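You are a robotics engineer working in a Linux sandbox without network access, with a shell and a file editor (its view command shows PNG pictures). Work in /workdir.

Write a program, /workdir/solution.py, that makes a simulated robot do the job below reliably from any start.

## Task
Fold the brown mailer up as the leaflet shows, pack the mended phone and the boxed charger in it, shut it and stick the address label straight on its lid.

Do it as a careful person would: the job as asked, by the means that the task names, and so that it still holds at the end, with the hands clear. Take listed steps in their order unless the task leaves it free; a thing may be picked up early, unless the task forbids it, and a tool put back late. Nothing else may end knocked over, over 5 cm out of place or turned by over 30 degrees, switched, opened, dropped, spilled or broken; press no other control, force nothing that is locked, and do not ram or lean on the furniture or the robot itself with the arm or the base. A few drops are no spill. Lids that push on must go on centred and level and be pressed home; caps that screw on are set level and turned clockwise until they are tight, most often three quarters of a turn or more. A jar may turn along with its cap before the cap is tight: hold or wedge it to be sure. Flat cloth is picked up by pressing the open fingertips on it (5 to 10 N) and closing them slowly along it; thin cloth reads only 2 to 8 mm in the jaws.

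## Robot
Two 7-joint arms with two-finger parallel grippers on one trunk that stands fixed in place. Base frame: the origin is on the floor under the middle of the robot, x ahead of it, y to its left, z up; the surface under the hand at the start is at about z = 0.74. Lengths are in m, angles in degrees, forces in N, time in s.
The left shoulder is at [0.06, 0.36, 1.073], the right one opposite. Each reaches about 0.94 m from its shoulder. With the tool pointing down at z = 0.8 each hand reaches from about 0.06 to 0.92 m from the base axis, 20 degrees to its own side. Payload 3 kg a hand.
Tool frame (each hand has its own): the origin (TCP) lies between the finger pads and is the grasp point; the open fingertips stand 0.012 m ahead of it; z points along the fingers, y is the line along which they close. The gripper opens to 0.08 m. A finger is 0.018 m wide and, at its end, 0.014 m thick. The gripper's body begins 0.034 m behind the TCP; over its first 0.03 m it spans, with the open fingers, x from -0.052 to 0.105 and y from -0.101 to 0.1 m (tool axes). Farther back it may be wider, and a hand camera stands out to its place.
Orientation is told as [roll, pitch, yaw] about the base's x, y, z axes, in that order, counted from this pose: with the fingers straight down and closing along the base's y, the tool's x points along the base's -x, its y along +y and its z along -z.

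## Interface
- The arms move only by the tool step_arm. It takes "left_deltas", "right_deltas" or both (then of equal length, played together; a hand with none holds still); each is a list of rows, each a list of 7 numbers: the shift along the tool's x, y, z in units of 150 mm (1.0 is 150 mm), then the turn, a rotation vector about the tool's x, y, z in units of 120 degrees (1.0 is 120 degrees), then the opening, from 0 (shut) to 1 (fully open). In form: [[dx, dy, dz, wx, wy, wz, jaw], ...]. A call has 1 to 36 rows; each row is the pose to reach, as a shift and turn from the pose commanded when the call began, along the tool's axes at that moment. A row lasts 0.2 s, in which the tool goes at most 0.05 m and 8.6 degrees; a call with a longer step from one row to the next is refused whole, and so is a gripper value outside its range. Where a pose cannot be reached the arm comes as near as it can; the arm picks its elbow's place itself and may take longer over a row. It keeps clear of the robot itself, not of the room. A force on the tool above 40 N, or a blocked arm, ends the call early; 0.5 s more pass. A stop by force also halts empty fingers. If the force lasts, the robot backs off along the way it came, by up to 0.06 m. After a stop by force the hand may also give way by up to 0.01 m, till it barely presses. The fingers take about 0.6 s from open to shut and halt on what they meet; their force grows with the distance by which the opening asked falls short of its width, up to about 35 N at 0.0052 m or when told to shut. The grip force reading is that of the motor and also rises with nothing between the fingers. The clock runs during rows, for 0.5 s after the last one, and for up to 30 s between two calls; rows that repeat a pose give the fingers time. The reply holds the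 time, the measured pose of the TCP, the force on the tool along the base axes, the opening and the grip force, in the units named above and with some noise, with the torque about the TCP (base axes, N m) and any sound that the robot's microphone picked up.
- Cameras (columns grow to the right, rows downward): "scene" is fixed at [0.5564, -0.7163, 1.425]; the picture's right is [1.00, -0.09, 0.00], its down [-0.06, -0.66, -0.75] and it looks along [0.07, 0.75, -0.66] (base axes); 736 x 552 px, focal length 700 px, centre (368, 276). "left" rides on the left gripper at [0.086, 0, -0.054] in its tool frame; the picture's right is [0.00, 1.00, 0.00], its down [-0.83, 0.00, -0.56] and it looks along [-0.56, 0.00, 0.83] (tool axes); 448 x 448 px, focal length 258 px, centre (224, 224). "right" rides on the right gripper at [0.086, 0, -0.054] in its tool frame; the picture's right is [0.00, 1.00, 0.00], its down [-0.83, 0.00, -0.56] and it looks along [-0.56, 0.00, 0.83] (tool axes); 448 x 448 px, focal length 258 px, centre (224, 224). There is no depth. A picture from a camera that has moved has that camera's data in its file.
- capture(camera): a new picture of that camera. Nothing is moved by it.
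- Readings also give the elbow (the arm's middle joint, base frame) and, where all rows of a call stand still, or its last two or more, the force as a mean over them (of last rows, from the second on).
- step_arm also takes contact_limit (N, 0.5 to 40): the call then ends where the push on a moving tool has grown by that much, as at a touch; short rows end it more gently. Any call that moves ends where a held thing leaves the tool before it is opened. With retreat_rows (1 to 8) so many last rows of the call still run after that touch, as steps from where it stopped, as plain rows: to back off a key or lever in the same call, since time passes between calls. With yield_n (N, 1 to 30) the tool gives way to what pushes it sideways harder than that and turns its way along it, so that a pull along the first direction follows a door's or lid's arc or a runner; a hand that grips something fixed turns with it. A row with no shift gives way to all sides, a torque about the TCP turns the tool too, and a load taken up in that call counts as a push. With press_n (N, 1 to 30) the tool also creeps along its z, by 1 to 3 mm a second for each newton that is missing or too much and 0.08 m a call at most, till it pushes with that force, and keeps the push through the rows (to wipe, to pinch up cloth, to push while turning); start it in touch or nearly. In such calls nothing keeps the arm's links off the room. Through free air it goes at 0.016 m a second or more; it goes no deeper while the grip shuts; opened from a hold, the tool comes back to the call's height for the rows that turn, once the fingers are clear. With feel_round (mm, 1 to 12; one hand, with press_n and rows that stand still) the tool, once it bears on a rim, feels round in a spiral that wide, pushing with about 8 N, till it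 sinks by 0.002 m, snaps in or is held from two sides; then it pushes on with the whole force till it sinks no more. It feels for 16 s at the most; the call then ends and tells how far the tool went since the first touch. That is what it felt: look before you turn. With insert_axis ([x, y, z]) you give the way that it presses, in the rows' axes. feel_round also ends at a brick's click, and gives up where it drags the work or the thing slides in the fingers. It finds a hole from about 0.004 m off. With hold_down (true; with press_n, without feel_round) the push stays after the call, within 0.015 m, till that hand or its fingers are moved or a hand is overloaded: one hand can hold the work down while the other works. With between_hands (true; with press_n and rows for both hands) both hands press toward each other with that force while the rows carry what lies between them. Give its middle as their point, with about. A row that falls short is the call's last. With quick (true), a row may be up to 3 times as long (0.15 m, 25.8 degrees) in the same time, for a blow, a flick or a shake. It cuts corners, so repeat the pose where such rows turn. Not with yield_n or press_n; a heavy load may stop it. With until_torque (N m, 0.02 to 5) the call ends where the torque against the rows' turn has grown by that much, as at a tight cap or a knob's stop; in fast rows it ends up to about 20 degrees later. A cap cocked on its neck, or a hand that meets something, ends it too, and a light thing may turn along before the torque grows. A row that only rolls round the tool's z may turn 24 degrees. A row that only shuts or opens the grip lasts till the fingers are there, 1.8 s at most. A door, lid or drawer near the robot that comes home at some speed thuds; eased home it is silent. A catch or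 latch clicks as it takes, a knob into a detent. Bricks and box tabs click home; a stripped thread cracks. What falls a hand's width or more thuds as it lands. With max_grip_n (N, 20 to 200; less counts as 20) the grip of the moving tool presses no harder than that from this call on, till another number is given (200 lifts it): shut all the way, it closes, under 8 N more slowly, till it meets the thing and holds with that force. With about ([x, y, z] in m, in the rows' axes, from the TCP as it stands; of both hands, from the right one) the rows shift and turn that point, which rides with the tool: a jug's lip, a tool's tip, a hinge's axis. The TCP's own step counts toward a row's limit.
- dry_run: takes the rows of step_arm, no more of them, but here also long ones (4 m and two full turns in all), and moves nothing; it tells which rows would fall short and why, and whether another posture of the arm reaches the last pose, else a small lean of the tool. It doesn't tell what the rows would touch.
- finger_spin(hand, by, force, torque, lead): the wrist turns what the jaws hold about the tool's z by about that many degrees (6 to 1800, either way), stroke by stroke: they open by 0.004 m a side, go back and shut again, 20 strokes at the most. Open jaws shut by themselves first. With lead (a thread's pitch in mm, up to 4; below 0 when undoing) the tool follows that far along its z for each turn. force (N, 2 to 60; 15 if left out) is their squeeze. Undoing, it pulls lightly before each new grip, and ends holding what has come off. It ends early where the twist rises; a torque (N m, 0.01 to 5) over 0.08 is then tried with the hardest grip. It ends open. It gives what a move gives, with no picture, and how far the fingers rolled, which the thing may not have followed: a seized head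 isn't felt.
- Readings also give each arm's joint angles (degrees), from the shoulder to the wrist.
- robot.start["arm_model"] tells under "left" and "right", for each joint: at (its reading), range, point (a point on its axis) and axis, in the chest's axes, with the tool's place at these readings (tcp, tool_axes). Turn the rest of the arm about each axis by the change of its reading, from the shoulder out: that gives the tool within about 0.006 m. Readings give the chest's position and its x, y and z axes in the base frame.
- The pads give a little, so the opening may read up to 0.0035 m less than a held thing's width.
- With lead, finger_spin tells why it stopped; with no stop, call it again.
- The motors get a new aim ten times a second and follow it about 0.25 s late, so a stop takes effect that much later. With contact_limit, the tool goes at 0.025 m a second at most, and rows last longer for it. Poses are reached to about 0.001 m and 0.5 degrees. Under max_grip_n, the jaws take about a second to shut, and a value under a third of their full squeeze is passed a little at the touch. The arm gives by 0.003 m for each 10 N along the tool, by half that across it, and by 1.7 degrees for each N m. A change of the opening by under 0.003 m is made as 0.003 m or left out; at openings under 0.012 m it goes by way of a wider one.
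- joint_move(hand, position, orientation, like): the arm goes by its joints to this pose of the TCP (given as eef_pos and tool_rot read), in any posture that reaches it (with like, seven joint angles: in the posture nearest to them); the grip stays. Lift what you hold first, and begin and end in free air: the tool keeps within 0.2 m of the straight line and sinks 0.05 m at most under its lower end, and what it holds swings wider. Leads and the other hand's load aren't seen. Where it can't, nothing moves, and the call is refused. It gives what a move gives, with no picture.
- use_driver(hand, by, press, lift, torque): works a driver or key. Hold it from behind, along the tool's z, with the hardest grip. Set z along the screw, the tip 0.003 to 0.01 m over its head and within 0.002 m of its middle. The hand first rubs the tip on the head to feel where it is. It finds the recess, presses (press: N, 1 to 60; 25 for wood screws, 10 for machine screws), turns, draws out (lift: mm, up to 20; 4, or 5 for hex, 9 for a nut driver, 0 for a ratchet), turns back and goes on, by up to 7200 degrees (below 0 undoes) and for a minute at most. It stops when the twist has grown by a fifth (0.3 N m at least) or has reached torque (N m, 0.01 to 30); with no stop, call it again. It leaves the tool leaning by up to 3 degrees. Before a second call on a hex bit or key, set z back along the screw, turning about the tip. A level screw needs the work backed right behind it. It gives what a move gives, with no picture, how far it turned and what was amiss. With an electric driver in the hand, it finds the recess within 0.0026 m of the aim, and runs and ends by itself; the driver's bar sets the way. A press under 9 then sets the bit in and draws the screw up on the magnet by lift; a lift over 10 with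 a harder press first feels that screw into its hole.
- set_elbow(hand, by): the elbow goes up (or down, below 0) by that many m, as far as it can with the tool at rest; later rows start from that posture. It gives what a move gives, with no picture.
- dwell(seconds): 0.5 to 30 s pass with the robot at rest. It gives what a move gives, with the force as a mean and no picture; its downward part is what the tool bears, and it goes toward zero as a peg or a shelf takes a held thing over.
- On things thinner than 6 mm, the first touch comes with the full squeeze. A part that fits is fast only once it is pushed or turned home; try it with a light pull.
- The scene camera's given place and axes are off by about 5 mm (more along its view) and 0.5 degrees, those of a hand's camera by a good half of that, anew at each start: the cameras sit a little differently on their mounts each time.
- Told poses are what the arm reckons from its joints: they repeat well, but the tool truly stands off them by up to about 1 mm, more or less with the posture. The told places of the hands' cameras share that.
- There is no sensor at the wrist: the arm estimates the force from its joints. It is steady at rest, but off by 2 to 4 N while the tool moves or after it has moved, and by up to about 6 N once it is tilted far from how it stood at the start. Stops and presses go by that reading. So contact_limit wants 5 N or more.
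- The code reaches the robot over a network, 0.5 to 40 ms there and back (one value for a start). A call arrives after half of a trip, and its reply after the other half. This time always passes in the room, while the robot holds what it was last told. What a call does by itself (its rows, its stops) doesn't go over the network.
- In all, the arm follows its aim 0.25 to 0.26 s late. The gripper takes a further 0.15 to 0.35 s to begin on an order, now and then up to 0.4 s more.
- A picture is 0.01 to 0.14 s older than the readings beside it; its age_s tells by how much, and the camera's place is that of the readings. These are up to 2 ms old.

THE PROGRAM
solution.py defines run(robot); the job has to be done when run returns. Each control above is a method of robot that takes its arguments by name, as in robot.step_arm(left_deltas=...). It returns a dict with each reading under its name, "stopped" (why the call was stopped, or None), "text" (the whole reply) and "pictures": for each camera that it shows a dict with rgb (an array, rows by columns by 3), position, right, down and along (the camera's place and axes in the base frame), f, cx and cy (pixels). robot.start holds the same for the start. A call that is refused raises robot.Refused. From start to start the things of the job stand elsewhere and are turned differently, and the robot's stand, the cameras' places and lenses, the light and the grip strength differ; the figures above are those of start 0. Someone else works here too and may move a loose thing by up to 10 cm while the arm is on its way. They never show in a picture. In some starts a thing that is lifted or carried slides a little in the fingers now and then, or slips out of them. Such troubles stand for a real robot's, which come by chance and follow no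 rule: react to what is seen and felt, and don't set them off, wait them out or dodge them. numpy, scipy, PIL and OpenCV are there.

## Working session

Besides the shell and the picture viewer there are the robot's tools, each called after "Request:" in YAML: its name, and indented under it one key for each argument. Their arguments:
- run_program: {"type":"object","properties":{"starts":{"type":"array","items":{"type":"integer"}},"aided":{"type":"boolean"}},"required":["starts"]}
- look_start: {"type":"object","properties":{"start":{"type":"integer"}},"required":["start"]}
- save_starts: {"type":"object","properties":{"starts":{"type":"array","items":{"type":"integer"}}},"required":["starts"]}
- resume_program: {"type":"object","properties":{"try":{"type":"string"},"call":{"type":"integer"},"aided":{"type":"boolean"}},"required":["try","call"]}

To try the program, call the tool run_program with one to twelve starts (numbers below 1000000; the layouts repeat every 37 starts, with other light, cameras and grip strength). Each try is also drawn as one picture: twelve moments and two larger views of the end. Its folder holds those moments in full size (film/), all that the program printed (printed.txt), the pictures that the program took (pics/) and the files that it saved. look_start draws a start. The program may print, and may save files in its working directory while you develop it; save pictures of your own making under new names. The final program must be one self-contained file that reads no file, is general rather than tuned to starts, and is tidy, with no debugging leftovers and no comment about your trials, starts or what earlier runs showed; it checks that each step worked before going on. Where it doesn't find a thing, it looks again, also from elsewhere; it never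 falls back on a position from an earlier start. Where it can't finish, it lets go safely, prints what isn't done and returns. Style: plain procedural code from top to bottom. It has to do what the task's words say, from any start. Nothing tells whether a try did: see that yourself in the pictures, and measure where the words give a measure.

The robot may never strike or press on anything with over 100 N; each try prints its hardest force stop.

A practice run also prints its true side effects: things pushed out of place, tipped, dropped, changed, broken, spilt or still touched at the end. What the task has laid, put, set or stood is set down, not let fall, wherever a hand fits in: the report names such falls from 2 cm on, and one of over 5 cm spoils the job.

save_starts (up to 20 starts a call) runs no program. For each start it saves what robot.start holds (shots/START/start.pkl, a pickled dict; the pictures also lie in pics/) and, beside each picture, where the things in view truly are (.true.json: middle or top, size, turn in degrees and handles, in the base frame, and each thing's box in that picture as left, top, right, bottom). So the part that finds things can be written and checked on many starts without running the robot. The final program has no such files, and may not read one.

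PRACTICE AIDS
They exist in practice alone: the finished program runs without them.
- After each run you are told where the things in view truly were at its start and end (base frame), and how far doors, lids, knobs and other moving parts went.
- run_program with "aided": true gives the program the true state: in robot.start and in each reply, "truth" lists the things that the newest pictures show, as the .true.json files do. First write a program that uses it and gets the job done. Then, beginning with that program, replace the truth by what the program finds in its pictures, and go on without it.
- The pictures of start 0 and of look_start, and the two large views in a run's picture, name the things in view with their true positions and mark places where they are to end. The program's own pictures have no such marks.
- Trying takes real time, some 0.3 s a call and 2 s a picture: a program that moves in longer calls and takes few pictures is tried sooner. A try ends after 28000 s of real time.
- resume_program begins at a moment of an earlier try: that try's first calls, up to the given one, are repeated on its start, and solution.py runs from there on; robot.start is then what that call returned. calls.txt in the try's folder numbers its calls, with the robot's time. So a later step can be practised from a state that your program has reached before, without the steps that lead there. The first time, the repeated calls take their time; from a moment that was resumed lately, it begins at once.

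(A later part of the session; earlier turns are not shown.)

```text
truly, at the start (base frame, m): brown mailer middle [0.518, -0.164, 0.741], turned -106.0 degrees; mended phone middle [0.63, 0.142, 0.748], turned 4.0 degrees; brown mailer inside top [0.522, -0.165, 0.743], turned -106.0 degrees; boxed charger middle [0.741, 0.093, 0.749], turned -91.0 degrees; address label middle [0.653, -0.42, 0.815], turned -95.0 degrees; brown mailer right front ear middle [0.413, -0.248, 0.741], turned to -0.0 degrees (shut 90.0, open 0.0); brown mailer right outer wall middle [0.486, -0.279, 0.741], turned to -0.0 degrees (shut 90.0, open 0.0); brown mailer right wall top middle [0.477, -0.31, 0.741], turned to -0.0 degrees (shut 90.0, open 0.0); keypad middle [0.615, 0.32, 0.756], turned -90.0 degrees; brown mailer right inner wall middle [0.469, -0.341, 0.741], turned to -0.0 degrees (shut 90.0, open 0.0); earpiece middle [0.535, 0.32, 0.754], turned -90.0 degrees; brown mailer right back ear middle [0.565, -0.291, 0.741], turned to 0.0 degrees (shut 90.0, open 0.0); brown mailer front wall middle [0.441, -0.142, 0.741], turned to 0.0 degrees (shut 90.0, open 0.0); brown mailer left inner wall middle [0.568, 0.013, 0.741], turned to -0.0 degrees (shut 90.0, open 0.0); parts rest middle [0.56, 0.365, 0.746], turned -90.0 degrees; brown mailer back wall middle [0.596, -0.185, 0.741], turned to -0.0 degrees (shut 90.0, open 0.0)
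truly, at the end (base frame, m): address label middle [0.512, -0.038, 0.799], turned -92.0 degrees; brown mailer right wall top middle [0.509, -0.103, 0.8], turned to 86.3 degrees (shut 90.0, open 0.0); brown mailer left wall top middle [0.517, 0.072, 0.8], turned to 85.3 degrees (shut 90.0, open 0.0); brown mailer right lid wing middle [0.511, -0.093, 0.776], turned to 96.2 degrees (shut 90.0, open 0.0); brown mailer left lid wing middle [0.517, 0.061, 0.776], turned to 96.2 degrees (shut 90.0, open 0.0); brown mailer right outer wall middle [0.509, -0.107, 0.771], turned to 89.5 degrees (shut 90.0, open 0.0); brown mailer right inner wall middle [0.509, -0.1, 0.772], turned to 93.0 degrees (shut 90.0, open 0.0); brown mailer left outer wall middle [0.517, 0.075, 0.771], turned to 89.5 degrees (shut 90.0, open 0.0); brown mailer left inner wall middle [0.516, 0.068, 0.772], turned to 94.0 degrees (shut 90.0, open 0.0); brown mailer lid middle [0.513, -0.016, 0.797], turned to 91.5 degrees (shut 90.0, open 0.0); brown mailer front wall middle [0.461, -0.014, 0.77], turned to 89.3 degrees (shut 90.0, open 0.0); brown mailer tuck flap middle [0.464, -0.014, 0.769], turned to 88.1 degrees (shut 90.0, open 0.0); brown mailer back wall middle [0.564, -0.018, 0.771], turned to 91.2 degrees (shut 90.0, open 0.0); display module middle [0.46, 0.32, 0.754], turned 90.0 degrees; keypad middle [0.615, 0.32, 0.756], turned -90.0 degrees; parts rest middle [0.56, 0.365, 0.746], turned -90.0 degrees
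truly, parts that move: brown mailer right front ear turns from 90 (shut) to 0 (open) degrees: -0 at the start, -78.1 to 172 on the way, 89.4 at the end; brown mailer right outer wall turns from 90 (shut) to 0 (open) degrees: -0 at the start, -0.3 to 90.5 on the way, 89.5 at the end; brown mailer right wall top turns from 90 (shut) to 0 (open) degrees: -0 at the start, -5 to 89.4 on the way, 86.3 at the end; brown mailer right inner wall turns from 90 (shut) to 0 (open) degrees: -0 at the start, -0 to 155 on the way, 93 at the end; brown mailer right back ear turns from 90 (shut) to 0 (open) degrees: 0 at the start, 0 to 172 on the way, 89.4 at the end; brown mailer front wall turns from 90 (shut) to 0 (open) degrees: 0 at the start, 0 to 163 on the way, 89.3 at the end; brown mailer left inner wall turns from 90 (shut) to 0 (open) degrees: -0 at the start, -0 to 154.8 on the way, 94 at the end; brown mailer back wall turns from 90 (shut) to 0 (open) degrees: -0 at the start, -0.2 to 92.8 on the way, 91.2 at the end
[12@314]   STOP@314 l tcp[-133,17,61] F[-2,-2,4] q[-41,53,64,135,-114,48,106]
[12@314]   STOP@314 r tcp[82,-10,50] F[2,-1,2] q[-41,63,68,128,-79,56,78]
[12@317] Could not lock the right side: stopped in row 1 (right hand): the force on the tool passed its limit at 43 N
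[24@678] The mailer is folded, packed, shut and labelled.
[24@678] real 1369 s

start 14: the program ran to its end; ended at 1236 s after 684 calls; force stops 2, the hardest at 40 N; side effects: none; picture: runs/068_start14/film.png
truly, at the start (base frame, m): brown mailer middle [0.5, -0.093, 0.741], turned -85.0 degrees; mended phone middle [0.491, 0.188, 0.748], turned 144.0 degrees; brown mailer inside top [0.504, -0.093, 0.743], turned -85.0 degrees; boxed charger middle [0.694, 0.146, 0.749], turned 28.0 degrees; address label middle [0.701, -0.389, 0.815], turned -119.0 degrees; brown mailer right inner wall middle [0.514, -0.277, 0.741], turned to -0.0 degrees (shut 90.0, open 0.0); brown mailer right wall top middle [0.512, -0.245, 0.741], turned to -0.0 degrees (shut 90.0, open 0.0); brown mailer right outer wall middle [0.509, -0.213, 0.741], turned to -0.0 degrees (shut 90.0, open 0.0); brown mailer right back ear middle [0.587, -0.197, 0.741], turned to 0.0 degrees (shut 90.0, open 0.0); brown mailer right front ear middle [0.43, -0.209, 0.741], turned to -0.0 degrees (shut 90.0, open 0.0); brown mailer right lid wing middle [0.667, -0.181, 0.741], turned to 0.0 degrees (shut 90.0, open 0.0); label feeder middle [0.74, -0.411, 0.777], turned -119.0 degrees; display module middle [0.51, 0.32, 0.754], turned 90.0 degrees; earpiece middle [0.585, 0.32, 0.754], turned -90.0 degrees; brown mailer left inner wall middle [0.485, 0.09, 0.741], turned to -0.0 degrees (shut 90.0, open 0.0); brown mailer left wall top middle [0.488, 0.058, 0.741], turned to -0.0 degrees (shut 90.0, open 0.0)
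truly, at the end (base frame, m): address label middle [0.547, -0.033, 0.799], turned -93.0 degrees; brown mailer left wall top middle [0.556, 0.076, 0.8], turned to 86.3 degrees (shut 90.0, open 0.0); brown mailer right wall top middle [0.546, -0.1, 0.8], turned to 84.1 degrees (shut 90.0, open 0.0); brown mailer left lid wing middle [0.557, 0.065, 0.776], turned to 95.9 degrees (shut 90.0, open 0.0); brown mailer right lid wing middle [0.547, -0.089, 0.776], turned to 96.1 degrees (shut 90.0, open 0.0); brown mailer left outer wall middle [0.556, 0.079, 0.771], turned to 89.5 degrees (shut 90.0, open 0.0); brown mailer right outer wall middle [0.545, -0.103, 0.771], turned to 89.5 degrees (shut 90.0, open 0.0); brown mailer left inner wall middle [0.556, 0.072, 0.772], turned to 92.9 degrees (shut 90.0, open 0.0); brown mailer right inner wall middle [0.546, -0.096, 0.772], turned to 95.1 degrees (shut 90.0, open 0.0); brown mailer lid middle [0.551, -0.012, 0.797], turned to 91.5 degrees (shut 90.0, open 0.0); brown mailer front wall middle [0.499, -0.009, 0.77], turned to 89.3 degrees (shut 90.0, open 0.0); brown mailer tuck flap middle [0.502, -0.009, 0.769], turned to 88.0 degrees (shut 90.0, open 0.0); brown mailer back wall middle [0.602, -0.015, 0.771], turned to 91.2 degrees (shut 90.0, open 0.0); display module middle [0.51, 0.32, 0.754], turned 90.0 degrees; earpiece middle [0.585, 0.32, 0.754], turned -90.0 degrees; keypad middle [0.665, 0.32, 0.756], turned -90.0 degrees
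truly, parts that move: brown mailer right inner wall turns from 90 (shut) to 0 (open) degrees: -0 at the start, -0 to 154.6 on the way, 95.1 at the end; brown mailer right wall top turns from 90 (shut) to 0 (open) degrees: -0 at the start, -0 to 89.2 on the way, 84.1 at the end; brown mailer right outer wall turns from 90 (shut) to 0 (open) degrees: -0 at the start, -0.2 to 90.5 on the way, 89.5 at the end; brown mailer right back ear turns from 90 (shut) to 0 (open) degrees: 0 at the start, 0 to 172 on the way, 89.5 at the end; brown mailer right front ear turns from 90 (shut) to 0 (open) degrees: -0 at the start, -78.2 to 172 on the way, 89.4 at the end; brown mailer right lid wing turns from 90 (shut) to 0 (open) degrees: 0 at the start, -1.4 to 172 on the way, 96.1 at the end; brown mailer left inner wall turns from 90 (shut) to 0 (open) degrees: -0 at the start, -0 to 154.5 on the way, 92.9 at the end; brown mailer left wall top turns from 90 (shut) to 0 (open) degrees: -0 at the start, -0 to 89.6 on the way, 86.3 at the end
[1@39]   STOP@39 l tcp[-225,215,27] F[-1,0,2] q[-18,58,43,94,-51,49,-16]
[1@39]   STOP@39 r tcp[223,73,382] F[2,1,0] q[-78,38,103,112,-45,86,-53]
[1@42] Could not make room: stopped in row 6 (left hand): the force on the tool passed its limit at 40 N
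[1@57]   STOP@57 l tcp[-225,215,27] F[-0,-2,3] q[-18,58,43,94,-51,49,-16]
[1@57]   STOP@57 r tcp[223,74,382] F[0,-1,-0] q[-78,38,103,112,-45,86,-53]
[1@60] Could not make room: stopped in row 6 (left hand): the force on the tool passed its limit at 40 N
[1@75] Could not make room: a finger met something beside the charger
[24@684] The mailer is folded, packed, shut and labelled.
[24@684] real 1324 s

start 15: the program ran to its end; ended at 1329 s after 729 calls; force stops 2, the hardest at 40 N; side effects: none; picture: runs/068_start15/film.png
truly, at the start (base frame, m): brown mailer middle [0.491, 0.018, 0.741], turned -120.0 degrees; mended phone middle [0.665, 0.235, 0.748], turned -82.0 degrees; brown mailer inside top [0.495, 0.016, 0.743], turned -120.0 degrees; boxed charger middle [0.435, 0.243, 0.749], turned 53.0 degrees; address label middle [0.542, -0.293, 0.815], turned -92.0 degrees; label feeder middle [0.587, -0.295, 0.777], turned -92.0 degrees; brown mailer right lid wing middle [0.579, -0.15, 0.741], turned to 0.0 degrees (shut 90.0, open 0.0); earpiece middle [0.485, 0.37, 0.754], turned -90.0 degrees; brown mailer right back ear middle [0.504, -0.117, 0.741], turned to 0.0 degrees (shut 90.0, open 0.0); keypad middle [0.565, 0.37, 0.756], turned -90.0 degrees; brown mailer left inner wall middle [0.584, 0.177, 0.741], turned to -0.0 degrees (shut 90.0, open 0.0); brown mailer left front ear middle [0.478, 0.153, 0.741], turned to -0.0 degrees (shut 90.0, open 0.0); brown mailer left wall top middle [0.568, 0.149, 0.741], turned to -0.0 degrees (shut 90.0, open 0.0); brown mailer right inner wall middle [0.399, -0.141, 0.741], turned to -0.0 degrees (shut 90.0, open 0.0); brown mailer left outer wall middle [0.552, 0.121, 0.741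], turned to -0.0 degrees (shut 90.0, open 0.0); brown mailer right wall top middle [0.415, -0.114, 0.741], turned to -0.0 degrees (shut 90.0, open 0.0)
truly, at the end (base frame, m): address label middle [0.485, 0.039, 0.799], turned -98.0 degrees; brown mailer left wall top middle [0.5, 0.149, 0.8], turned to 86.0 degrees (shut 90.0, open 0.0); brown mailer right wall top middle [0.476, -0.024, 0.8], turned to 83.3 degrees (shut 90.0, open 0.0); brown mailer left lid wing middle [0.5, 0.139, 0.776], turned to 96.3 degrees (shut 90.0, open 0.0); brown mailer right lid wing middle [0.478, -0.015, 0.776], turned to 95.3 degrees (shut 90.0, open 0.0); brown mailer left outer wall middle [0.501, 0.153, 0.771], turned to 89.5 degrees (shut 90.0, open 0.0); brown mailer left inner wall middle [0.5, 0.146, 0.772], turned to 93.3 degrees (shut 90.0, open 0.0); brown mailer right outer wall middle [0.475, -0.028, 0.771], turned to 89.6 degrees (shut 90.0, open 0.0); brown mailer right inner wall middle [0.476, -0.021, 0.772], turned to 95.9 degrees (shut 90.0, open 0.0); brown mailer lid middle [0.489, 0.062, 0.797], turned to 91.5 degrees (shut 90.0, open 0.0); brown mailer front wall middle [0.437, 0.07, 0.77], turned to 89.3 degrees (shut 90.0, open 0.0); brown mailer tuck flap middle [0.44, 0.069, 0.769], turned to 88.1 degrees (shut 90.0, open 0.0); brown mailer back wall middle [0.539, 0.055, 0.771], turned to 91.2 degrees (shut 90.0, open 0.0); display module middle [0.41, 0.37, 0.754], turned 90.0 degrees; keypad middle [0.565, 0.37, 0.756], turned -90.0 degrees; label feeder middle [0.587, -0.295, 0.777], turned -92.0 degrees
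truly, parts that move: brown mailer right lid wing turns from 90 (shut) to 0 (open) degrees: 0 at the start, -3.4 to 172 on the way, 95.3 at the end; brown mailer right back ear turns from 90 (shut) to 0 (open) degrees: 0 at the start, 0 to 172 on the way, 89.4 at the end; brown mailer left inner wall turns from 90 (shut) to 0 (open) degrees: -0 at the start, -0 to 154.5 on the way, 93.3 at the end; brown mailer left front ear turns from 90 (shut) to 0 (open) degrees: -0 at the start, -77.5 to 172 on the way, 89.7 at the end; brown mailer left wall top turns from 90 (shut) to 0 (open) degrees: -0 at the start, -0 to 91.1 on the way, 86 at the end; brown mailer right inner wall turns from 90 (shut) to 0 (open) degrees: -0 at the start, -0 to 154.9 on the way, 95.9 at the end; brown mailer left outer wall turns from 90 (shut) to 0 (open) degrees: -0 at the start, -0.2 to 90.6 on the way, 89.5 at the end; brown mailer right wall top turns from 90 (shut) to 0 (open) degrees: -0 at the start, -0 to 89.4 on the way, 83.3 at the end
[0@20]   NOT FOUND charger [435. 243.  53.] 0.51
[12@328]   STOP@328 l tcp[-132,17,60] F[-1,-1,4] q[-54,48,63,140,-120,38,99]
[12@328]   STOP@328 r tcp[88,-10,30] F[-0,1,3] q[-24,60,61,121,-76,52,90]
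[12@331] Could not lock the right side: stopped in row 1 (right hand): the force on the tool passed its limit at 40 N
[22@612]   STOP@612 l tcp[-100,0,68] F[-0,-1,3] q[-69,79,66,135,-63,35,-54]
[22@612]   STOP@612 r tcp[40,-29,94] F[-3,1,1] q[-14,47,64,127,-98,58,29]
[22@615] Could not shut the lid: stopped in row 8 (left hand): the force on the tool passed its limit at 40 N
[23@658] Could not stick the label on: the label is not in the fingers
[23@671]   NOT FOUND label [ 555. -292.  -91.] 0.26
[24@729] The mailer is folded, packed, shut and labelled.
[24@729] real 1442 s

start 17: the program ran to its end; ended at 1261 s after 690 calls; force stops 1, the hardest at 48 N; side effects: none; picture: runs/068_start17/film.png
truly, at the start (base frame, m): brown mailer middle [0.6, -0.088, 0.742], turned 37.0 degrees; mended phone middle [0.447, 0.191, 0.748], turned 84.0 degrees; brown mailer inside top [0.598, -0.085, 0.743], turned 37.0 degrees; boxed charger middle [0.698, 0.138, 0.749], turned 164.0 degrees; address label middle [0.57, -0.398, 0.815], turned -98.0 degrees; brown mailer left front ear middle [0.56, -0.218, 0.742], turned to -0.0 degrees (shut 90.0, open 0.0); label feeder middle [0.614, -0.405, 0.777], turned -98.0 degrees; brown mailer front wall middle [0.648, -0.152, 0.742], turned to -0.0 degrees (shut 90.0, open 0.0); brown mailer left outer wall middle [0.504, -0.161, 0.742], turned to -0.0 degrees (shut 90.0, open 0.0); brown mailer left wall top middle [0.479, -0.18, 0.742], turned to 0.0 degrees (shut 90.0, open 0.0); brown mailer left inner wall middle [0.453, -0.199, 0.742], turned to 0.0 degrees (shut 90.0, open 0.0); brown mailer right lid wing middle [0.584, 0.1, 0.742], turned to 0.0 degrees (shut 90.0, open 0.0); earpiece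 middle [0.535, 0.32, 0.754], turned -90.0 degrees; brown mailer tuck flap middle [0.459, 0.099, 0.742], turned to -0.0 degrees (shut 90.0, open 0.0); display module middle [0.46, 0.32, 0.754], turned 90.0 degrees; keypad middle [0.615, 0.32, 0.756], turned -90.0 degrees
truly, at the end (base frame, m): address label middle [0.495, -0.041, 0.799], turned -92.0 degrees; brown mailer right wall top middle [0.495, -0.107, 0.8], turned to 84.9 degrees (shut 90.0, open 0.0); brown mailer left wall top middle [0.504, 0.069, 0.8], turned to 86.1 degrees (shut 90.0, open 0.0); brown mailer right lid wing middle [0.497, -0.096, 0.776], turned to 95.9 degrees (shut 90.0, open 0.0); brown mailer left lid wing middle [0.504, 0.058, 0.776], turned to 95.9 degrees (shut 90.0, open 0.0); brown mailer right outer wall middle [0.495, -0.11, 0.771], turned to 89.5 degrees (shut 90.0, open 0.0); brown mailer right inner wall middle [0.495, -0.103, 0.772], turned to 94.4 degrees (shut 90.0, open 0.0); brown mailer left outer wall middle [0.504, 0.072, 0.771], turned to 89.5 degrees (shut 90.0, open 0.0); brown mailer left inner wall middle [0.504, 0.065, 0.772], turned to 93.2 degrees (shut 90.0, open 0.0); brown mailer lid middle [0.5, -0.019, 0.797], turned to 91.5 degrees (shut 90.0, open 0.0); brown mailer front wall middle [0.448, -0.017, 0.77], turned to 89.3 degrees (shut 90.0, open 0.0); brown mailer tuck flap middle [0.451, -0.017, 0.769], turned to 88.1 degrees (shut 90.0, open 0.0); brown mailer back wall middle [0.55, -0.022, 0.771], turned to 91.2 degrees (shut 90.0, open 0.0); display module middle [0.46, 0.32, 0.754], turned 90.0 degrees; keypad middle [0.615, 0.32, 0.756], turned -90.0 degrees; label feeder middle [0.614, -0.404, 0.777], turned -98.0 degrees
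truly, parts that move: brown mailer left front ear turns from 90 (shut) to 0 (open) degrees: -0 at the start, -78.2 to 172 on the way, 89.7 at the end; brown mailer front wall turns from 90 (shut) to 0 (open) degrees: -0 at the start, -0 to 163.1 on the way, 89.3 at the end; brown mailer left outer wall turns from 90 (shut) to 0 (open) degrees: -0 at the start, -0.2 to 90.5 on the way, 89.5 at the end; brown mailer left wall top turns from 90 (shut) to 0 (open) degrees: 0 at the start, 0 to 89.4 on the way, 86.1 at the end; brown mailer left inner wall turns from 90 (shut) to 0 (open) degrees: 0 at the start, 0 to 154.5 on the way, 93.2 at the end; brown mailer right lid wing turns from 90 (shut) to 0 (open) degrees: 0 at the start, -3.1 to 172 on the way, 95.9 at the end; brown mailer tuck flap turns from 90 (shut) to 0 (open) degrees: -0 at the start, -3.6 to 125.4 on the way, 88.1 at the end; brown mailer left back ear turns from 90 (shut) to 0 (open) degrees: 0 at the start, 0 to 172 on the way, 90 at the end
[12@326]   STOP@326 l tcp[-132,17,61] F[0,1,1] q[-28,37,51,135,-110,34,114]
[12@326]   STOP@326 r tcp[81,-10,52] F[-3,-1,1] q[-43,64,70,130,-81,56,80]
[12@329] Could not lock the right side: stopped in row 1 (right hand): the force on the tool passed its limit at 48 N
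[24@690] The mailer is folded, packed, shut and labelled.
[24@690] real 1381 s

start 18: the program ran to its end; ended at 1140 s after 619 calls; force stops 0; side effects: none; picture: runs/068_start18/film.png
truly, at the start (base frame, m): brown mailer middle [0.549, -0.123, 0.741], turned -91.0 degrees; mended phone middle [0.53, 0.2, 0.748], turned -121.0 degrees; brown mailer inside top [0.553, -0.123, 0.743], turned -91.0 degrees; boxed charger middle [0.804, 0.152, 0.749], turned 55.0 degrees; address label middle [0.672, -0.424, 0.815], turned -76.0 degrees; brown mailer right inner wall middle [0.547, -0.307, 0.741], turned to -0.0 degrees (shut 90.0, open 0.0); brown mailer right wall top middle [0.547, -0.275, 0.741], turned to -0.0 degrees (shut 90.0, open 0.0); brown mailer right outer wall middle [0.548, -0.243, 0.741], turned to -0.0 degrees (shut 90.0, open 0.0); brown mailer left inner wall middle [0.55, 0.061, 0.741], turned to -0.0 degrees (shut 90.0, open 0.0); label feeder middle [0.715, -0.413, 0.777], turned -76.0 degrees; display module middle [0.51, 0.32, 0.754], turned 90.0 degrees; brown mailer right front ear middle [0.469, -0.232, 0.741], turned to -0.0 degrees (shut 90.0, open 0.0); earpiece middle [0.585, 0.32, 0.754], turned -90.0 degrees; brown mailer left wall top middle [0.55, 0.029, 0.741], turned to -0.0 degrees (shut 90.0, open 0.0); brown mailer right back ear middle [0.627, -0.234, 0.741], turned to 0.0 degrees (shut 90.0, open 0.0); brown mailer left outer wall middle [0.55, -0.003, 0.741], turned to -0.0 degrees (shut 90.0, open 0.0)
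truly, at the end (base frame, m): address label middle [0.541, -0.036, 0.799], turned -92.0 degrees; brown mailer right wall top middle [0.542, -0.101, 0.8], turned to 85.0 degrees (shut 90.0, open 0.0); brown mailer left wall top middle [0.548, 0.074, 0.8], turned to 86.3 degrees (shut 90.0, open 0.0); brown mailer left lid wing middle [0.549, 0.064, 0.776], turned to 95.6 degrees (shut 90.0, open 0.0); brown mailer right lid wing middle [0.544, -0.091, 0.776], turned to 95.5 degrees (shut 90.0, open 0.0); brown mailer right outer wall middle [0.542, -0.105, 0.771], turned to 89.5 degrees (shut 90.0, open 0.0); brown mailer left outer wall middle [0.548, 0.077, 0.771], turned to 89.5 degrees (shut 90.0, open 0.0); brown mailer right inner wall middle [0.542, -0.098, 0.772], turned to 94.3 degrees (shut 90.0, open 0.0); brown mailer left inner wall middle [0.548, 0.07, 0.772], turned to 93.0 degrees (shut 90.0, open 0.0); brown mailer lid middle [0.545, -0.014, 0.797], turned to 91.5 degrees (shut 90.0, open 0.0); brown mailer front wall middle [0.493, -0.012, 0.77], turned to 89.3 degrees (shut 90.0, open 0.0); brown mailer tuck flap middle [0.496, -0.012, 0.769], turned to 88.1 degrees (shut 90.0, open 0.0); brown mailer back wall middle [0.596, -0.015, 0.771], turned to 91.2 degrees (shut 90.0, open 0.0); display module middle [0.51, 0.32, 0.754], turned 90.0 degrees; keypad middle [0.665, 0.32, 0.756], turned -90.0 degrees; parts rest middle [0.61, 0.365, 0.746], turned -90.0 degrees
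truly, parts that move: brown mailer right inner wall turns from 90 (shut) to 0 (open) degrees: -0 at the start, -0.1 to 154.7 on the way, 94.3 at the end; brown mailer right wall top turns from 90 (shut) to 0 (open) degrees: -0 at the start, -0 to 89.1 on the way, 85 at the end; brown mailer right outer wall turns from 90 (shut) to 0 (open) degrees: -0 at the start, -0.2 to 90.7 on the way, 89.5 at the end; brown mailer left inner wall turns from 90 (shut) to 0 (open) degrees: -0 at the start, -0 to 154.5 on the way, 93 at the end; brown mailer right front ear turns from 90 (shut) to 0 (open) degrees: -0 at the start, -77 to 172 on the way, 89.4 at the end; brown mailer left wall top turns from 90 (shut) to 0 (open) degrees: -0 at the start, -0 to 89.6 on the way, 86.3 at the end; brown mailer right back ear turns from 90 (shut) to 0 (open) degrees: 0 at the start, 0 to 172 on the way, 89.5 at the end; brown mailer left outer wall turns from 90 (shut) to 0 (open) degrees: -0 at the start, -0.2 to 90.5 on the way, 89.5 at the end
[24@619] The mailer is folded, packed, shut and labelled.
[24@619] real 1242 s

start 20: the program ran to its end; ended at 1216 s after 645 calls; force stops 0; side effects: none; picture: runs/068_start20/film.png
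truly, at the start (base frame, m): brown mailer middle [0.6, -0.148, 0.741], turned 117.0 degrees; mended phone middle [0.465, 0.088, 0.748], turned 127.0 degrees; brown mailer inside top [0.597, -0.15, 0.743], turned 117.0 degrees; boxed charger middle [0.725, 0.044, 0.749], turned 47.0 degrees; address label middle [0.502, -0.437, 0.815], turned -90.0 degrees; brown mailer right inner wall middle [0.518, 0.016, 0.741], turned to -0.0 degrees (shut 90.0, open 0.0); label feeder middle [0.547, -0.436, 0.777], turned -90.0 degrees; brown mailer right wall top middle [0.532, -0.012, 0.741], turned to -0.0 degrees (shut 90.0, open 0.0); brown mailer right outer wall middle [0.547, -0.041, 0.741], turned to -0.0 degrees (shut 90.0, open 0.0); brown mailer left lid wing middle [0.503, -0.31, 0.741], turned to 0.0 degrees (shut 90.0, open 0.0); brown mailer left back ear middle [0.579, -0.282, 0.741], turned to 0.0 degrees (shut 90.0, open 0.0); brown mailer right back ear middle [0.48, -0.085, 0.741], turned to 0.0 degrees (shut 90.0, open 0.0); brown mailer right front ear middle [0.622, -0.015, 0.741], turned to -0.0 degrees (shut 90.0, open 0.0); brown mailer lid middle [0.458, -0.22, 0.741], turned to -0.0 degrees (shut 90.0, open 0.0); brown mailer left outer wall middle [0.654, -0.256, 0.741], turned to -0.0 degrees (shut 90.0, open 0.0); brown mailer left wall top middle [0.669, -0.284, 0.741], turned to -0.0 degrees (shut 90.0, open 0.0)
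truly, at the end (base frame, m): address label middle [0.511, -0.024, 0.799], turned -89.0 degrees; brown mailer left wall top middle [0.51, 0.085, 0.8], turned to 86.2 degrees (shut 90.0, open 0.0); brown mailer right wall top middle [0.508, -0.091, 0.8], turned to 85.3 degrees (shut 90.0, open 0.0); brown mailer left lid wing middle [0.511, 0.074, 0.776], turned to 96.5 degrees (shut 90.0, open 0.0); brown mailer right lid wing middle [0.509, -0.08, 0.776], turned to 95.7 degrees (shut 90.0, open 0.0); brown mailer left outer wall middle [0.51, 0.088, 0.771], turned to 89.5 degrees (shut 90.0, open 0.0); brown mailer left inner wall middle [0.51, 0.081, 0.772], turned to 93.1 degrees (shut 90.0, open 0.0); brown mailer right outer wall middle [0.508, -0.094, 0.771], turned to 89.5 degrees (shut 90.0, open 0.0); brown mailer right inner wall middle [0.508, -0.087, 0.772], turned to 93.9 degrees (shut 90.0, open 0.0); brown mailer lid middle [0.51, -0.003, 0.797], turned to 91.5 degrees (shut 90.0, open 0.0); brown mailer front wall middle [0.457, -0.002, 0.77], turned to 89.3 degrees (shut 90.0, open 0.0); brown mailer tuck flap middle [0.46, -0.002, 0.769], turned to 88.1 degrees (shut 90.0, open 0.0); brown mailer back wall middle [0.56, -0.004, 0.771], turned to 91.2 degrees (shut 90.0, open 0.0); display module middle [0.46, 0.32, 0.754], turned 90.0 degrees; keypad middle [0.615, 0.32, 0.756], turned -90.0 degrees; parts rest middle [0.56, 0.365, 0.746], turned -90.0 degrees
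truly, parts that move: brown mailer right inner wall turns from 90 (shut) to 0 (open) degrees: -0 at the start, -0 to 155 on the way, 93.9 at the end; brown mailer right wall top turns from 90 (shut) to 0 (open) degrees: -0 at the start, -0 to 89.1 on the way, 85.3 at the end; brown mailer right outer wall turns from 90 (shut) to 0 (open) degrees: -0 at the start, -0.3 to 90.5 on the way, 89.5 at the end; brown mailer left lid wing turns from 90 (shut) to 0 (open) degrees: 0 at the start, 0 to 172 on the way, 96.5 at the end; brown mailer left back ear turns from 90 (shut) to 0 (open) degrees: 0 at the start, 0 to 172 on the way, 89.5 at the end; brown mailer right back ear turns from 90 (shut) to 0 (open) degrees: 0 at the start, 0 to 172 on the way, 89.5 at the end; brown mailer right front ear turns from 90 (shut) to 0 (open) degrees: -0 at the start, -78.3 to 172 on the way, 89.4 at the end; brown mailer lid turns from 90 (shut) to 0 (open) degrees: -0 at the start, -103.9 to 91.5 on the way, 91.5 at the end
[24@645] The mailer is folded, packed, shut and labelled.
[24@645] real 1326 s

start 21: the program ran to its end; ended at 1350 s after 755 calls; force stops 0; side effects: none; picture: runs/068_start21/film.png
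truly, at the start (base frame, m): brown mailer middle [0.585, -0.081, 0.741], turned -100.0 degrees; mended phone middle [0.601, 0.21, 0.748], turned -7.0 degrees; brown mailer inside top [0.589, -0.082, 0.743], turned -100.0 degrees; boxed charger middle [0.777, 0.155, 0.749], turned 23.0 degrees; address label middle [0.72, -0.388, 0.815], turned -74.0 degrees; brown mailer right inner wall middle [0.553, -0.262, 0.741], turned to -0.0 degrees (shut 90.0, open 0.0); brown mailer right wall top middle [0.558, -0.231, 0.741], turned to -0.0 degrees (shut 90.0, open 0.0); brown mailer right outer wall middle [0.564, -0.199, 0.741], turned to -0.0 degrees (shut 90.0, open 0.0); label feeder middle [0.763, -0.376, 0.777], turned -74.0 degrees; brown mailer right back ear middle [0.644, -0.203, 0.741], turned to 0.0 degrees (shut 90.0, open 0.0); brown mailer left inner wall middle [0.617, 0.1, 0.741], turned to -0.0 degrees (shut 90.0, open 0.0); brown mailer left wall top middle [0.611, 0.069, 0.741], turned to -0.0 degrees (shut 90.0, open 0.0); brown mailer right front ear middle [0.488, -0.175, 0.741], turned to -0.0 degrees (shut 90.0, open 0.0); brown mailer left front ear middle [0.526, 0.041, 0.741], turned to -0.0 degrees (shut 90.0, open 0.0); brown mailer left outer wall middle [0.606, 0.037, 0.741], turned to -0.0 degrees (shut 90.0, open 0.0); brown mailer right lid wing middle [0.725, -0.208, 0.741], turned to 0.0 degrees (shut 90.0, open 0.0)
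truly, at the end (base frame, m): address label middle [0.731, -0.385, 0.816], turned -75.0 degrees; brown mailer right wall top middle [0.601, -0.103, 0.8], turned to 86.2 degrees (shut 90.0, open 0.0); brown mailer left wall top middle [0.605, 0.072, 0.8], turned to 85.4 degrees (shut 90.0, open 0.0); brown mailer right lid wing middle [0.602, -0.093, 0.776], turned to 95.8 degrees (shut 90.0, open 0.0); brown mailer left lid wing middle [0.606, 0.062, 0.776], turned to 95.6 degrees (shut 90.0, open 0.0); brown mailer left outer wall middle [0.606, 0.075, 0.771], turned to 89.5 degrees (shut 90.0, open 0.0); brown mailer right outer wall middle [0.6, -0.107, 0.771], turned to 89.5 degrees (shut 90.0, open 0.0); brown mailer left inner wall middle [0.605, 0.068, 0.772], turned to 93.9 degrees (shut 90.0, open 0.0); brown mailer right inner wall middle [0.601, -0.1, 0.772], turned to 93.1 degrees (shut 90.0, open 0.0); brown mailer lid middle [0.603, -0.016, 0.797], turned to 91.5 degrees (shut 90.0, open 0.0); brown mailer front wall middle [0.551, -0.014, 0.77], turned to 89.3 degrees (shut 90.0, open 0.0); brown mailer tuck flap middle [0.554, -0.014, 0.769], turned to 88.1 degrees (shut 90.0, open 0.0); brown mailer back wall middle [0.654, -0.017, 0.771], turned to 91.2 degrees (shut 90.0, open 0.0); display module middle [0.56, 0.37, 0.754], turned 90.0 degrees; label feeder middle [0.763, -0.376, 0.777], turned -74.0 degrees; keypad middle [0.715, 0.37, 0.756], turned -90.0 degrees
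truly, parts that move: brown mailer right inner wall turns from 90 (shut) to 0 (open) degrees: -0 at the start, -0 to 154.8 on the way, 93.1 at the end; brown mailer right wall top turns from 90 (shut) to 0 (open) degrees: -0 at the start, -0 to 89.3 on the way, 86.2 at the end; brown mailer right outer wall turns from 90 (shut) to 0 (open) degrees: -0 at the start, -0.3 to 91.4 on the way, 89.5 at the end; brown mailer right back ear turns from 90 (shut) to 0 (open) degrees: 0 at the start, 0 to 172 on the way, 89.5 at the end; brown mailer left inner wall turns from 90 (shut) to 0 (open) degrees: -0 at the start, -0 to 154.6 on the way, 93.9 at the end; brown mailer left wall top turns from 90 (shut) to 0 (open) degrees: -0 at the start, -0 to 89.1 on the way, 85.4 at the end; brown mailer right front ear turns from 90 (shut) to 0 (open) degrees: -0 at the start, -78.5 to 172 on the way, 89.4 at the end; brown mailer left front ear turns from 90 (shut) to 0 (open) degrees: -0 at the start, -78.5 to 172 on the way, 89.5 at the end
[23@585] Could not stick the label on: the label is not in the fingers
[24@624] Could not press the label down: the label does not lie straight on the lid
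[24@656] Could not press the label down: the label does not lie straight on the lid
[24@688] Could not press the label down: the label does not lie straight on the lid
[24@720] Could not press the label down: the label does not lie straight on the lid
[24@752] Could not press the label down: the label does not lie straight on the lid
[24@753]    T rwto=86 lwto=85 rwi=96 lwi=96 lowa=90 rowa=90 liwa=94 riwa=93 li=92 fwa=89 tu=88 bwa=91
[24@755] Not done: press the label down
[24@755] real 1370 s

start 23: the program ran to its end; ended at 1328 s after 736 calls; force stops 1, the hardest at 40 N; side effects: none; picture: runs/068_start23/film.png
truly, at the start (base frame, m): brown mailer middle [0.46, -0.089, 0.741], turned -82.0 degrees; mended phone middle [0.54, 0.131, 0.748], turned 52.0 degrees; brown mailer inside top [0.464, -0.088, 0.743], turned -82.0 degrees; boxed charger middle [0.395, 0.214, 0.749], turned 148.0 degrees; address label middle [0.597, -0.35, 0.815], turned -67.0 degrees; brown mailer right wall top middle [0.481, -0.24, 0.741], turned to -0.0 degrees (shut 90.0, open 0.0); brown mailer right outer wall middle [0.476, -0.208, 0.741], turned to -0.0 degrees (shut 90.0, open 0.0); brown mailer right inner wall middle [0.485, -0.271, 0.741], turned to -0.0 degrees (shut 90.0, open 0.0); brown mailer right back ear middle [0.553, -0.187, 0.741], turned to 0.0 degrees (shut 90.0, open 0.0); brown mailer right front ear middle [0.397, -0.208, 0.741], turned to -0.0 degrees (shut 90.0, open 0.0); label feeder middle [0.638, -0.333, 0.777], turned -67.0 degrees; brown mailer left inner wall middle [0.435, 0.093, 0.741], turned to -0.0 degrees (shut 90.0, open 0.0); brown mailer left back ear middle [0.523, 0.031, 0.741], turned to 0.0 degrees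 (shut 90.0, open 0.0); brown mailer left wall top middle [0.439, 0.062, 0.741], turned to -0.0 degrees (shut 90.0, open 0.0); brown mailer right lid wing middle [0.632, -0.166, 0.741], turned to 0.0 degrees (shut 90.0, open 0.0); brown mailer left outer wall middle [0.443, 0.03, 0.741], turned to -0.0 degrees (shut 90.0, open 0.0)
truly, at the end (base frame, m): address label middle [0.502, -0.011, 0.799], turned -91.0 degrees; brown mailer left wall top middle [0.508, 0.099, 0.8], turned to 79.3 degrees (shut 90.0, open 0.0); brown mailer right wall top middle [0.502, -0.076, 0.8], turned to 85.2 degrees (shut 90.0, open 0.0); brown mailer left lid wing middle [0.509, 0.089, 0.776], turned to 95.8 degrees (shut 90.0, open 0.0); brown mailer right lid wing middle [0.504, -0.066, 0.776], turned to 95.8 degrees (shut 90.0, open 0.0); brown mailer left inner wall middle [0.508, 0.095, 0.773], turned to 99.9 degrees (shut 90.0, open 0.0); brown mailer left outer wall middle [0.508, 0.102, 0.771], turned to 89.6 degrees (shut 90.0, open 0.0); brown mailer right outer wall middle [0.502, -0.08, 0.771], turned to 89.5 degrees (shut 90.0, open 0.0); brown mailer right inner wall middle [0.503, -0.073, 0.772], turned to 94.0 degrees (shut 90.0, open 0.0); brown mailer lid middle [0.505, 0.011, 0.797], turned to 91.5 degrees (shut 90.0, open 0.0); brown mailer front wall middle [0.453, 0.013, 0.77], turned to 89.3 degrees (shut 90.0, open 0.0); brown mailer tuck flap middle [0.456, 0.013, 0.769], turned to 88.1 degrees (shut 90.0, open 0.0); brown mailer back wall middle [0.556, 0.01, 0.771], turned to 91.2 degrees (shut 90.0, open 0.0); display module middle [0.41, 0.32, 0.754], turned 90.0 degrees; keypad middle [0.564, 0.335, 0.755], turned -113.0 degrees; label feeder middle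 [0.638, -0.333, 0.777], turned -67.0 degrees
truly, parts that move: brown mailer right wall top turns from 90 (shut) to 0 (open) degrees: -0 at the start, -0 to 89.6 on the way, 85.2 at the end; brown mailer right outer wall turns from 90 (shut) to 0 (open) degrees: -0 at the start, -0.3 to 90.5 on the way, 89.5 at the end; brown mailer right inner wall turns from 90 (shut) to 0 (open) degrees: -0 at the start, -0 to 154.9 on the way, 94 at the end; brown mailer right back ear turns from 90 (shut) to 0 (open) degrees: 0 at the start, 0 to 172 on the way, 89.4 at the end; brown mailer right front ear turns from 90 (shut) to 0 (open) degrees: -0 at the start, -77.8 to 172 on the way, 89.4 at the end; brown mailer left inner wall turns from 90 (shut) to 0 (open) degrees: -0 at the start, -0 to 154.6 on the way, 99.9 at the end; brown mailer left back ear turns from 90 (shut) to 0 (open) degrees: 0 at the start, 0 to 172 on the way, 89.4 at the end; brown mailer left wall top turns from 90 (shut) to 0 (open) degrees: -0 at the start, -0 to 81.7 on the way, 79.3 at the end
[1@26] Could not make room: a finger met something beside the phone
[1@39]   NOT FOUND phone [612. 124.  54.] 0.08
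[12@352]   STOP@352 l tcp[-131,18,60] F[1,-3,3] q[-33,37,52,136,-112,32,113]
[12@352]   STOP@352 r tcp[89,-10,29] F[1,0,3] q[-30,57,60,125,-75,49,80]
[12@355] Could not lock the right side: stopped in row 1 (right hand): the force on the tool passed its limit at 40 N
[20@593] Could not pack the phone: the phone is not in the fingers
[20@606]   NOT FOUND phone [563. 240.   1.] 0.04
[24@736] The mailer is folded, packed, shut and labelled.
[24@736] real 1435 s

start 24: the program ran to its end; ended at 1232 s after 670 calls; force stops 0; side effects: none; picture: runs/068_start24/film.png
truly, at the start (base frame, m): brown mailer middle [0.636, -0.082, 0.741], turned 29.0 degrees; mended phone middle [0.566, 0.244, 0.748], turned -115.0 degrees; brown mailer inside top [0.635, -0.079, 0.743], turned 29.0 degrees; boxed charger middle [0.696, 0.248, 0.749], turned -21.0 degrees; address label middle [0.687, -0.35, 0.815], turned -71.0 degrees; brown mailer left front ear middle [0.58, -0.205, 0.741], turned to -0.0 degrees (shut 90.0, open 0.0); brown mailer left outer wall middle [0.532, -0.141, 0.741], turned to -0.0 degrees (shut 90.0, open 0.0); brown mailer tuck flap middle [0.521, 0.122, 0.741], turned to -0.0 degrees (shut 90.0, open 0.0); brown mailer left wall top middle [0.504, -0.157, 0.741], turned to -0.0 degrees (shut 90.0, open 0.0); brown mailer right lid wing middle [0.646, 0.106, 0.741], turned to 0.0 degrees (shut 90.0, open 0.0); brown mailer left inner wall middle [0.476, -0.173, 0.741], turned to -0.0 degrees (shut 90.0, open 0.0); display module middle [0.56, 0.37, 0.754], turned 90.0 degrees; earpiece middle [0.635, 0.37, 0.754], turned -90.0 degrees; brown mailer lid middle [0.558, 0.057, 0.741], turned to -0.0 degrees (shut 90.0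, open 0.0); brown mailer front wall middle [0.676, -0.152, 0.741], turned to 0.0 degrees (shut 90.0, open 0.0); keypad middle [0.715, 0.37, 0.756], turned -90.0 degrees
truly, at the end (base frame, m): address label middle [0.602, -0.001, 0.799], turned -90.0 degrees; brown mailer right wall top middle [0.605, -0.068, 0.8], turned to 85.2 degrees (shut 90.0, open 0.0); brown mailer left wall top middle [0.605, 0.108, 0.8], turned to 86.5 degrees (shut 90.0, open 0.0); brown mailer right lid wing middle [0.607, -0.057, 0.776], turned to 96.1 degrees (shut 90.0, open 0.0); brown mailer left lid wing middle [0.607, 0.098, 0.776], turned to 95.9 degrees (shut 90.0, open 0.0); brown mailer right outer wall middle [0.605, -0.071, 0.771], turned to 89.5 degrees (shut 90.0, open 0.0); brown mailer right inner wall middle [0.605, -0.064, 0.772], turned to 94.0 degrees (shut 90.0, open 0.0); brown mailer left outer wall middle [0.605, 0.111, 0.771], turned to 89.5 degrees (shut 90.0, open 0.0); brown mailer left inner wall middle [0.605, 0.104, 0.772], turned to 92.8 degrees (shut 90.0, open 0.0); brown mailer lid middle [0.606, 0.02, 0.797], turned to 91.5 degrees (shut 90.0, open 0.0); brown mailer front wall middle [0.554, 0.02, 0.77], turned to 89.3 degrees (shut 90.0, open 0.0); brown mailer tuck flap middle [0.557, 0.02, 0.769], turned to 88.0 degrees (shut 90.0, open 0.0); brown mailer back wall middle [0.656, 0.02, 0.771], turned to 91.2 degrees (shut 90.0, open 0.0); display module middle [0.56, 0.37, 0.754], turned 90.0 degrees; label feeder middle [0.729, -0.335, 0.777], turned -71.0 degrees; keypad middle [0.715, 0.37, 0.756], turned -90.0 degrees
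truly, parts that move: brown mailer left front ear turns from 90 (shut) to 0 (open) degrees: -0 at the start, -77.5 to 172 on the way, 89.5 at the end; brown mailer left outer wall turns from 90 (shut) to 0 (open) degrees: -0 at the start, -0.2 to 90.5 on the way, 89.5 at the end; brown mailer tuck flap turns from 90 (shut) to 0 (open) degrees: -0 at the start, -4.4 to 125.4 on the way, 88 at the end; brown mailer left wall top turns from 90 (shut) to 0 (open) degrees: -0 at the start, -0 to 89.8 on the way, 86.5 at the end; brown mailer right lid wing turns from 90 (shut) to 0 (open) degrees: 0 at the start, -1.4 to 172 on the way, 96.1 at the end; brown mailer left inner wall turns from 90 (shut) to 0 (open) degrees: -0 at the start, -0 to 154.5 on the way, 92.8 at the end; brown mailer lid turns from 90 (shut) to 0 (open) degrees: -0 at the start, -104.2 to 91.5 on the way, 91.5 at the end; brown mailer front wall turns from 90 (shut) to 0 (open) degrees: 0 at the start, 0 to 162.8 on the way, 89.3 at the end
[19@503] Could not pack the charger: a finger met something beside the charger
[19@516]   NOT FOUND charger [635. 258. -20.] 0.51
[24@670] The mailer is folded, packed, shut and labelled.
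[24@670] real 1378 s

start 26: the program ran to its end; ended at 1173 s after 632 calls; force stops 0; side effects: none; picture: runs/068_start26/film.png
truly, at the start (base frame, m): brown mailer middle [0.609, 0.014, 0.741], turned -64.0 degrees; mended phone middle [0.526, 0.298, 0.748], turned 122.0 degrees; brown mailer inside top [0.613, 0.016, 0.743], turned -64.0 degrees; boxed charger middle [0.661, 0.241, 0.749], turned 162.0 degrees; address label middle [0.553, -0.334, 0.815], turned -86.0 degrees; label feeder middle [0.598, -0.331, 0.777], turned -86.0 degrees; brown mailer right front ear middle [0.585, -0.119, 0.741], turned to -0.0 degrees (shut 90.0, open 0.0); brown mailer right inner wall middle [0.689, -0.152, 0.741], turned to -0.0 degrees (shut 90.0, open 0.0); brown mailer right wall top middle [0.675, -0.123, 0.741], turned to -0.0 degrees (shut 90.0, open 0.0); brown mailer right outer wall middle [0.661, -0.094, 0.741], turned to -0.0 degrees (shut 90.0, open 0.0); brown mailer left inner wall middle [0.53, 0.18, 0.741], turned to -0.0 degrees (shut 90.0, open 0.0); brown mailer left wall top middle [0.544, 0.152, 0.741], turned to -0.0 degrees (shut 90.0, open 0.0); brown mailer left back ear middle [0.633, 0.147, 0.741], turned to 0.0 degrees (shut 90.0, open 0.0); brown mailer left outer wall middle [0.558, 0.122, 0.741], turned to -0.0 degrees (shut 90.0, open 0.0); brown mailer front wall middle [0.537, -0.02, 0.741], turned to 0.0 degrees (shut 90.0, open 0.0); brown mailer left lid wing middle [0.71, 0.174, 0.741], turned to 0.0 degrees (shut 90.0, open 0.0)
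truly, at the end (base frame, m): address label middle [0.611, 0.08, 0.799], turned -92.0 degrees; brown mailer right wall top middle [0.61, 0.014, 0.8], turned to 84.8 degrees (shut 90.0, open 0.0); brown mailer left wall top middle [0.616, 0.189, 0.8], turned to 86.2 degrees (shut 90.0, open 0.0); brown mailer right lid wing middle [0.611, 0.024, 0.776], turned to 96.0 degrees (shut 90.0, open 0.0); brown mailer left lid wing middle [0.617, 0.179, 0.776], turned to 95.5 degrees (shut 90.0, open 0.0); brown mailer right outer wall middle [0.61, 0.011, 0.771], turned to 89.5 degrees (shut 90.0, open 0.0); brown mailer right inner wall middle [0.61, 0.018, 0.772], turned to 94.5 degrees (shut 90.0, open 0.0); brown mailer left outer wall middle [0.616, 0.193, 0.771], turned to 89.5 degrees (shut 90.0, open 0.0); brown mailer left inner wall middle [0.616, 0.185, 0.772], turned to 93.1 degrees (shut 90.0, open 0.0); brown mailer lid middle [0.613, 0.102, 0.797], turned to 91.5 degrees (shut 90.0, open 0.0); brown mailer front wall middle [0.561, 0.103, 0.77], turned to 89.3 degrees (shut 90.0, open 0.0); brown mailer tuck flap middle [0.564, 0.103, 0.769], turned to 88.1 degrees (shut 90.0, open 0.0); brown mailer back wall middle [0.664, 0.1, 0.771], turned to 91.2 degrees (shut 90.0, open 0.0); display module middle [0.56, 0.42, 0.754], turned 90.0 degrees; keypad middle [0.715, 0.42, 0.756], turned -90.0 degrees; parts rest middle [0.66, 0.465, 0.746], turned -90.0 degrees
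truly, parts that move: brown mailer right front ear turns from 90 (shut) to 0 (open) degrees: -0 at the start, -78.8 to 172 on the way, 89.4 at the end; brown mailer right inner wall turns from 90 (shut) to 0 (open) degrees: -0 at the start, -0 to 154.7 on the way, 94.5 at the end; brown mailer right wall top turns from 90 (shut) to 0 (open) degrees: -0 at the start, -0 to 89.2 on the way, 84.8 at the end; brown mailer right outer wall turns from 90 (shut) to 0 (open) degrees: -0 at the start, -0.3 to 90.5 on the way, 89.5 at the end; brown mailer left inner wall turns from 90 (shut) to 0 (open) degrees: -0 at the start, -0.1 to 154.6 on the way, 93.1 at the end; brown mailer left wall top turns from 90 (shut) to 0 (open) degrees: -0 at the start, -0 to 89.5 on the way, 86.2 at the end; brown mailer left back ear turns from 90 (shut) to 0 (open) degrees: 0 at the start, 0 to 172 on the way, 89.5 at the end; brown mailer left outer wall turns from 90 (shut) to 0 (open) degrees: -0 at the start, -0.1 to 90.5 on the way, 89.5 at the end
[24@632] The mailer is folded, packed, shut and labelled.
[24@632] real 1296 s
```

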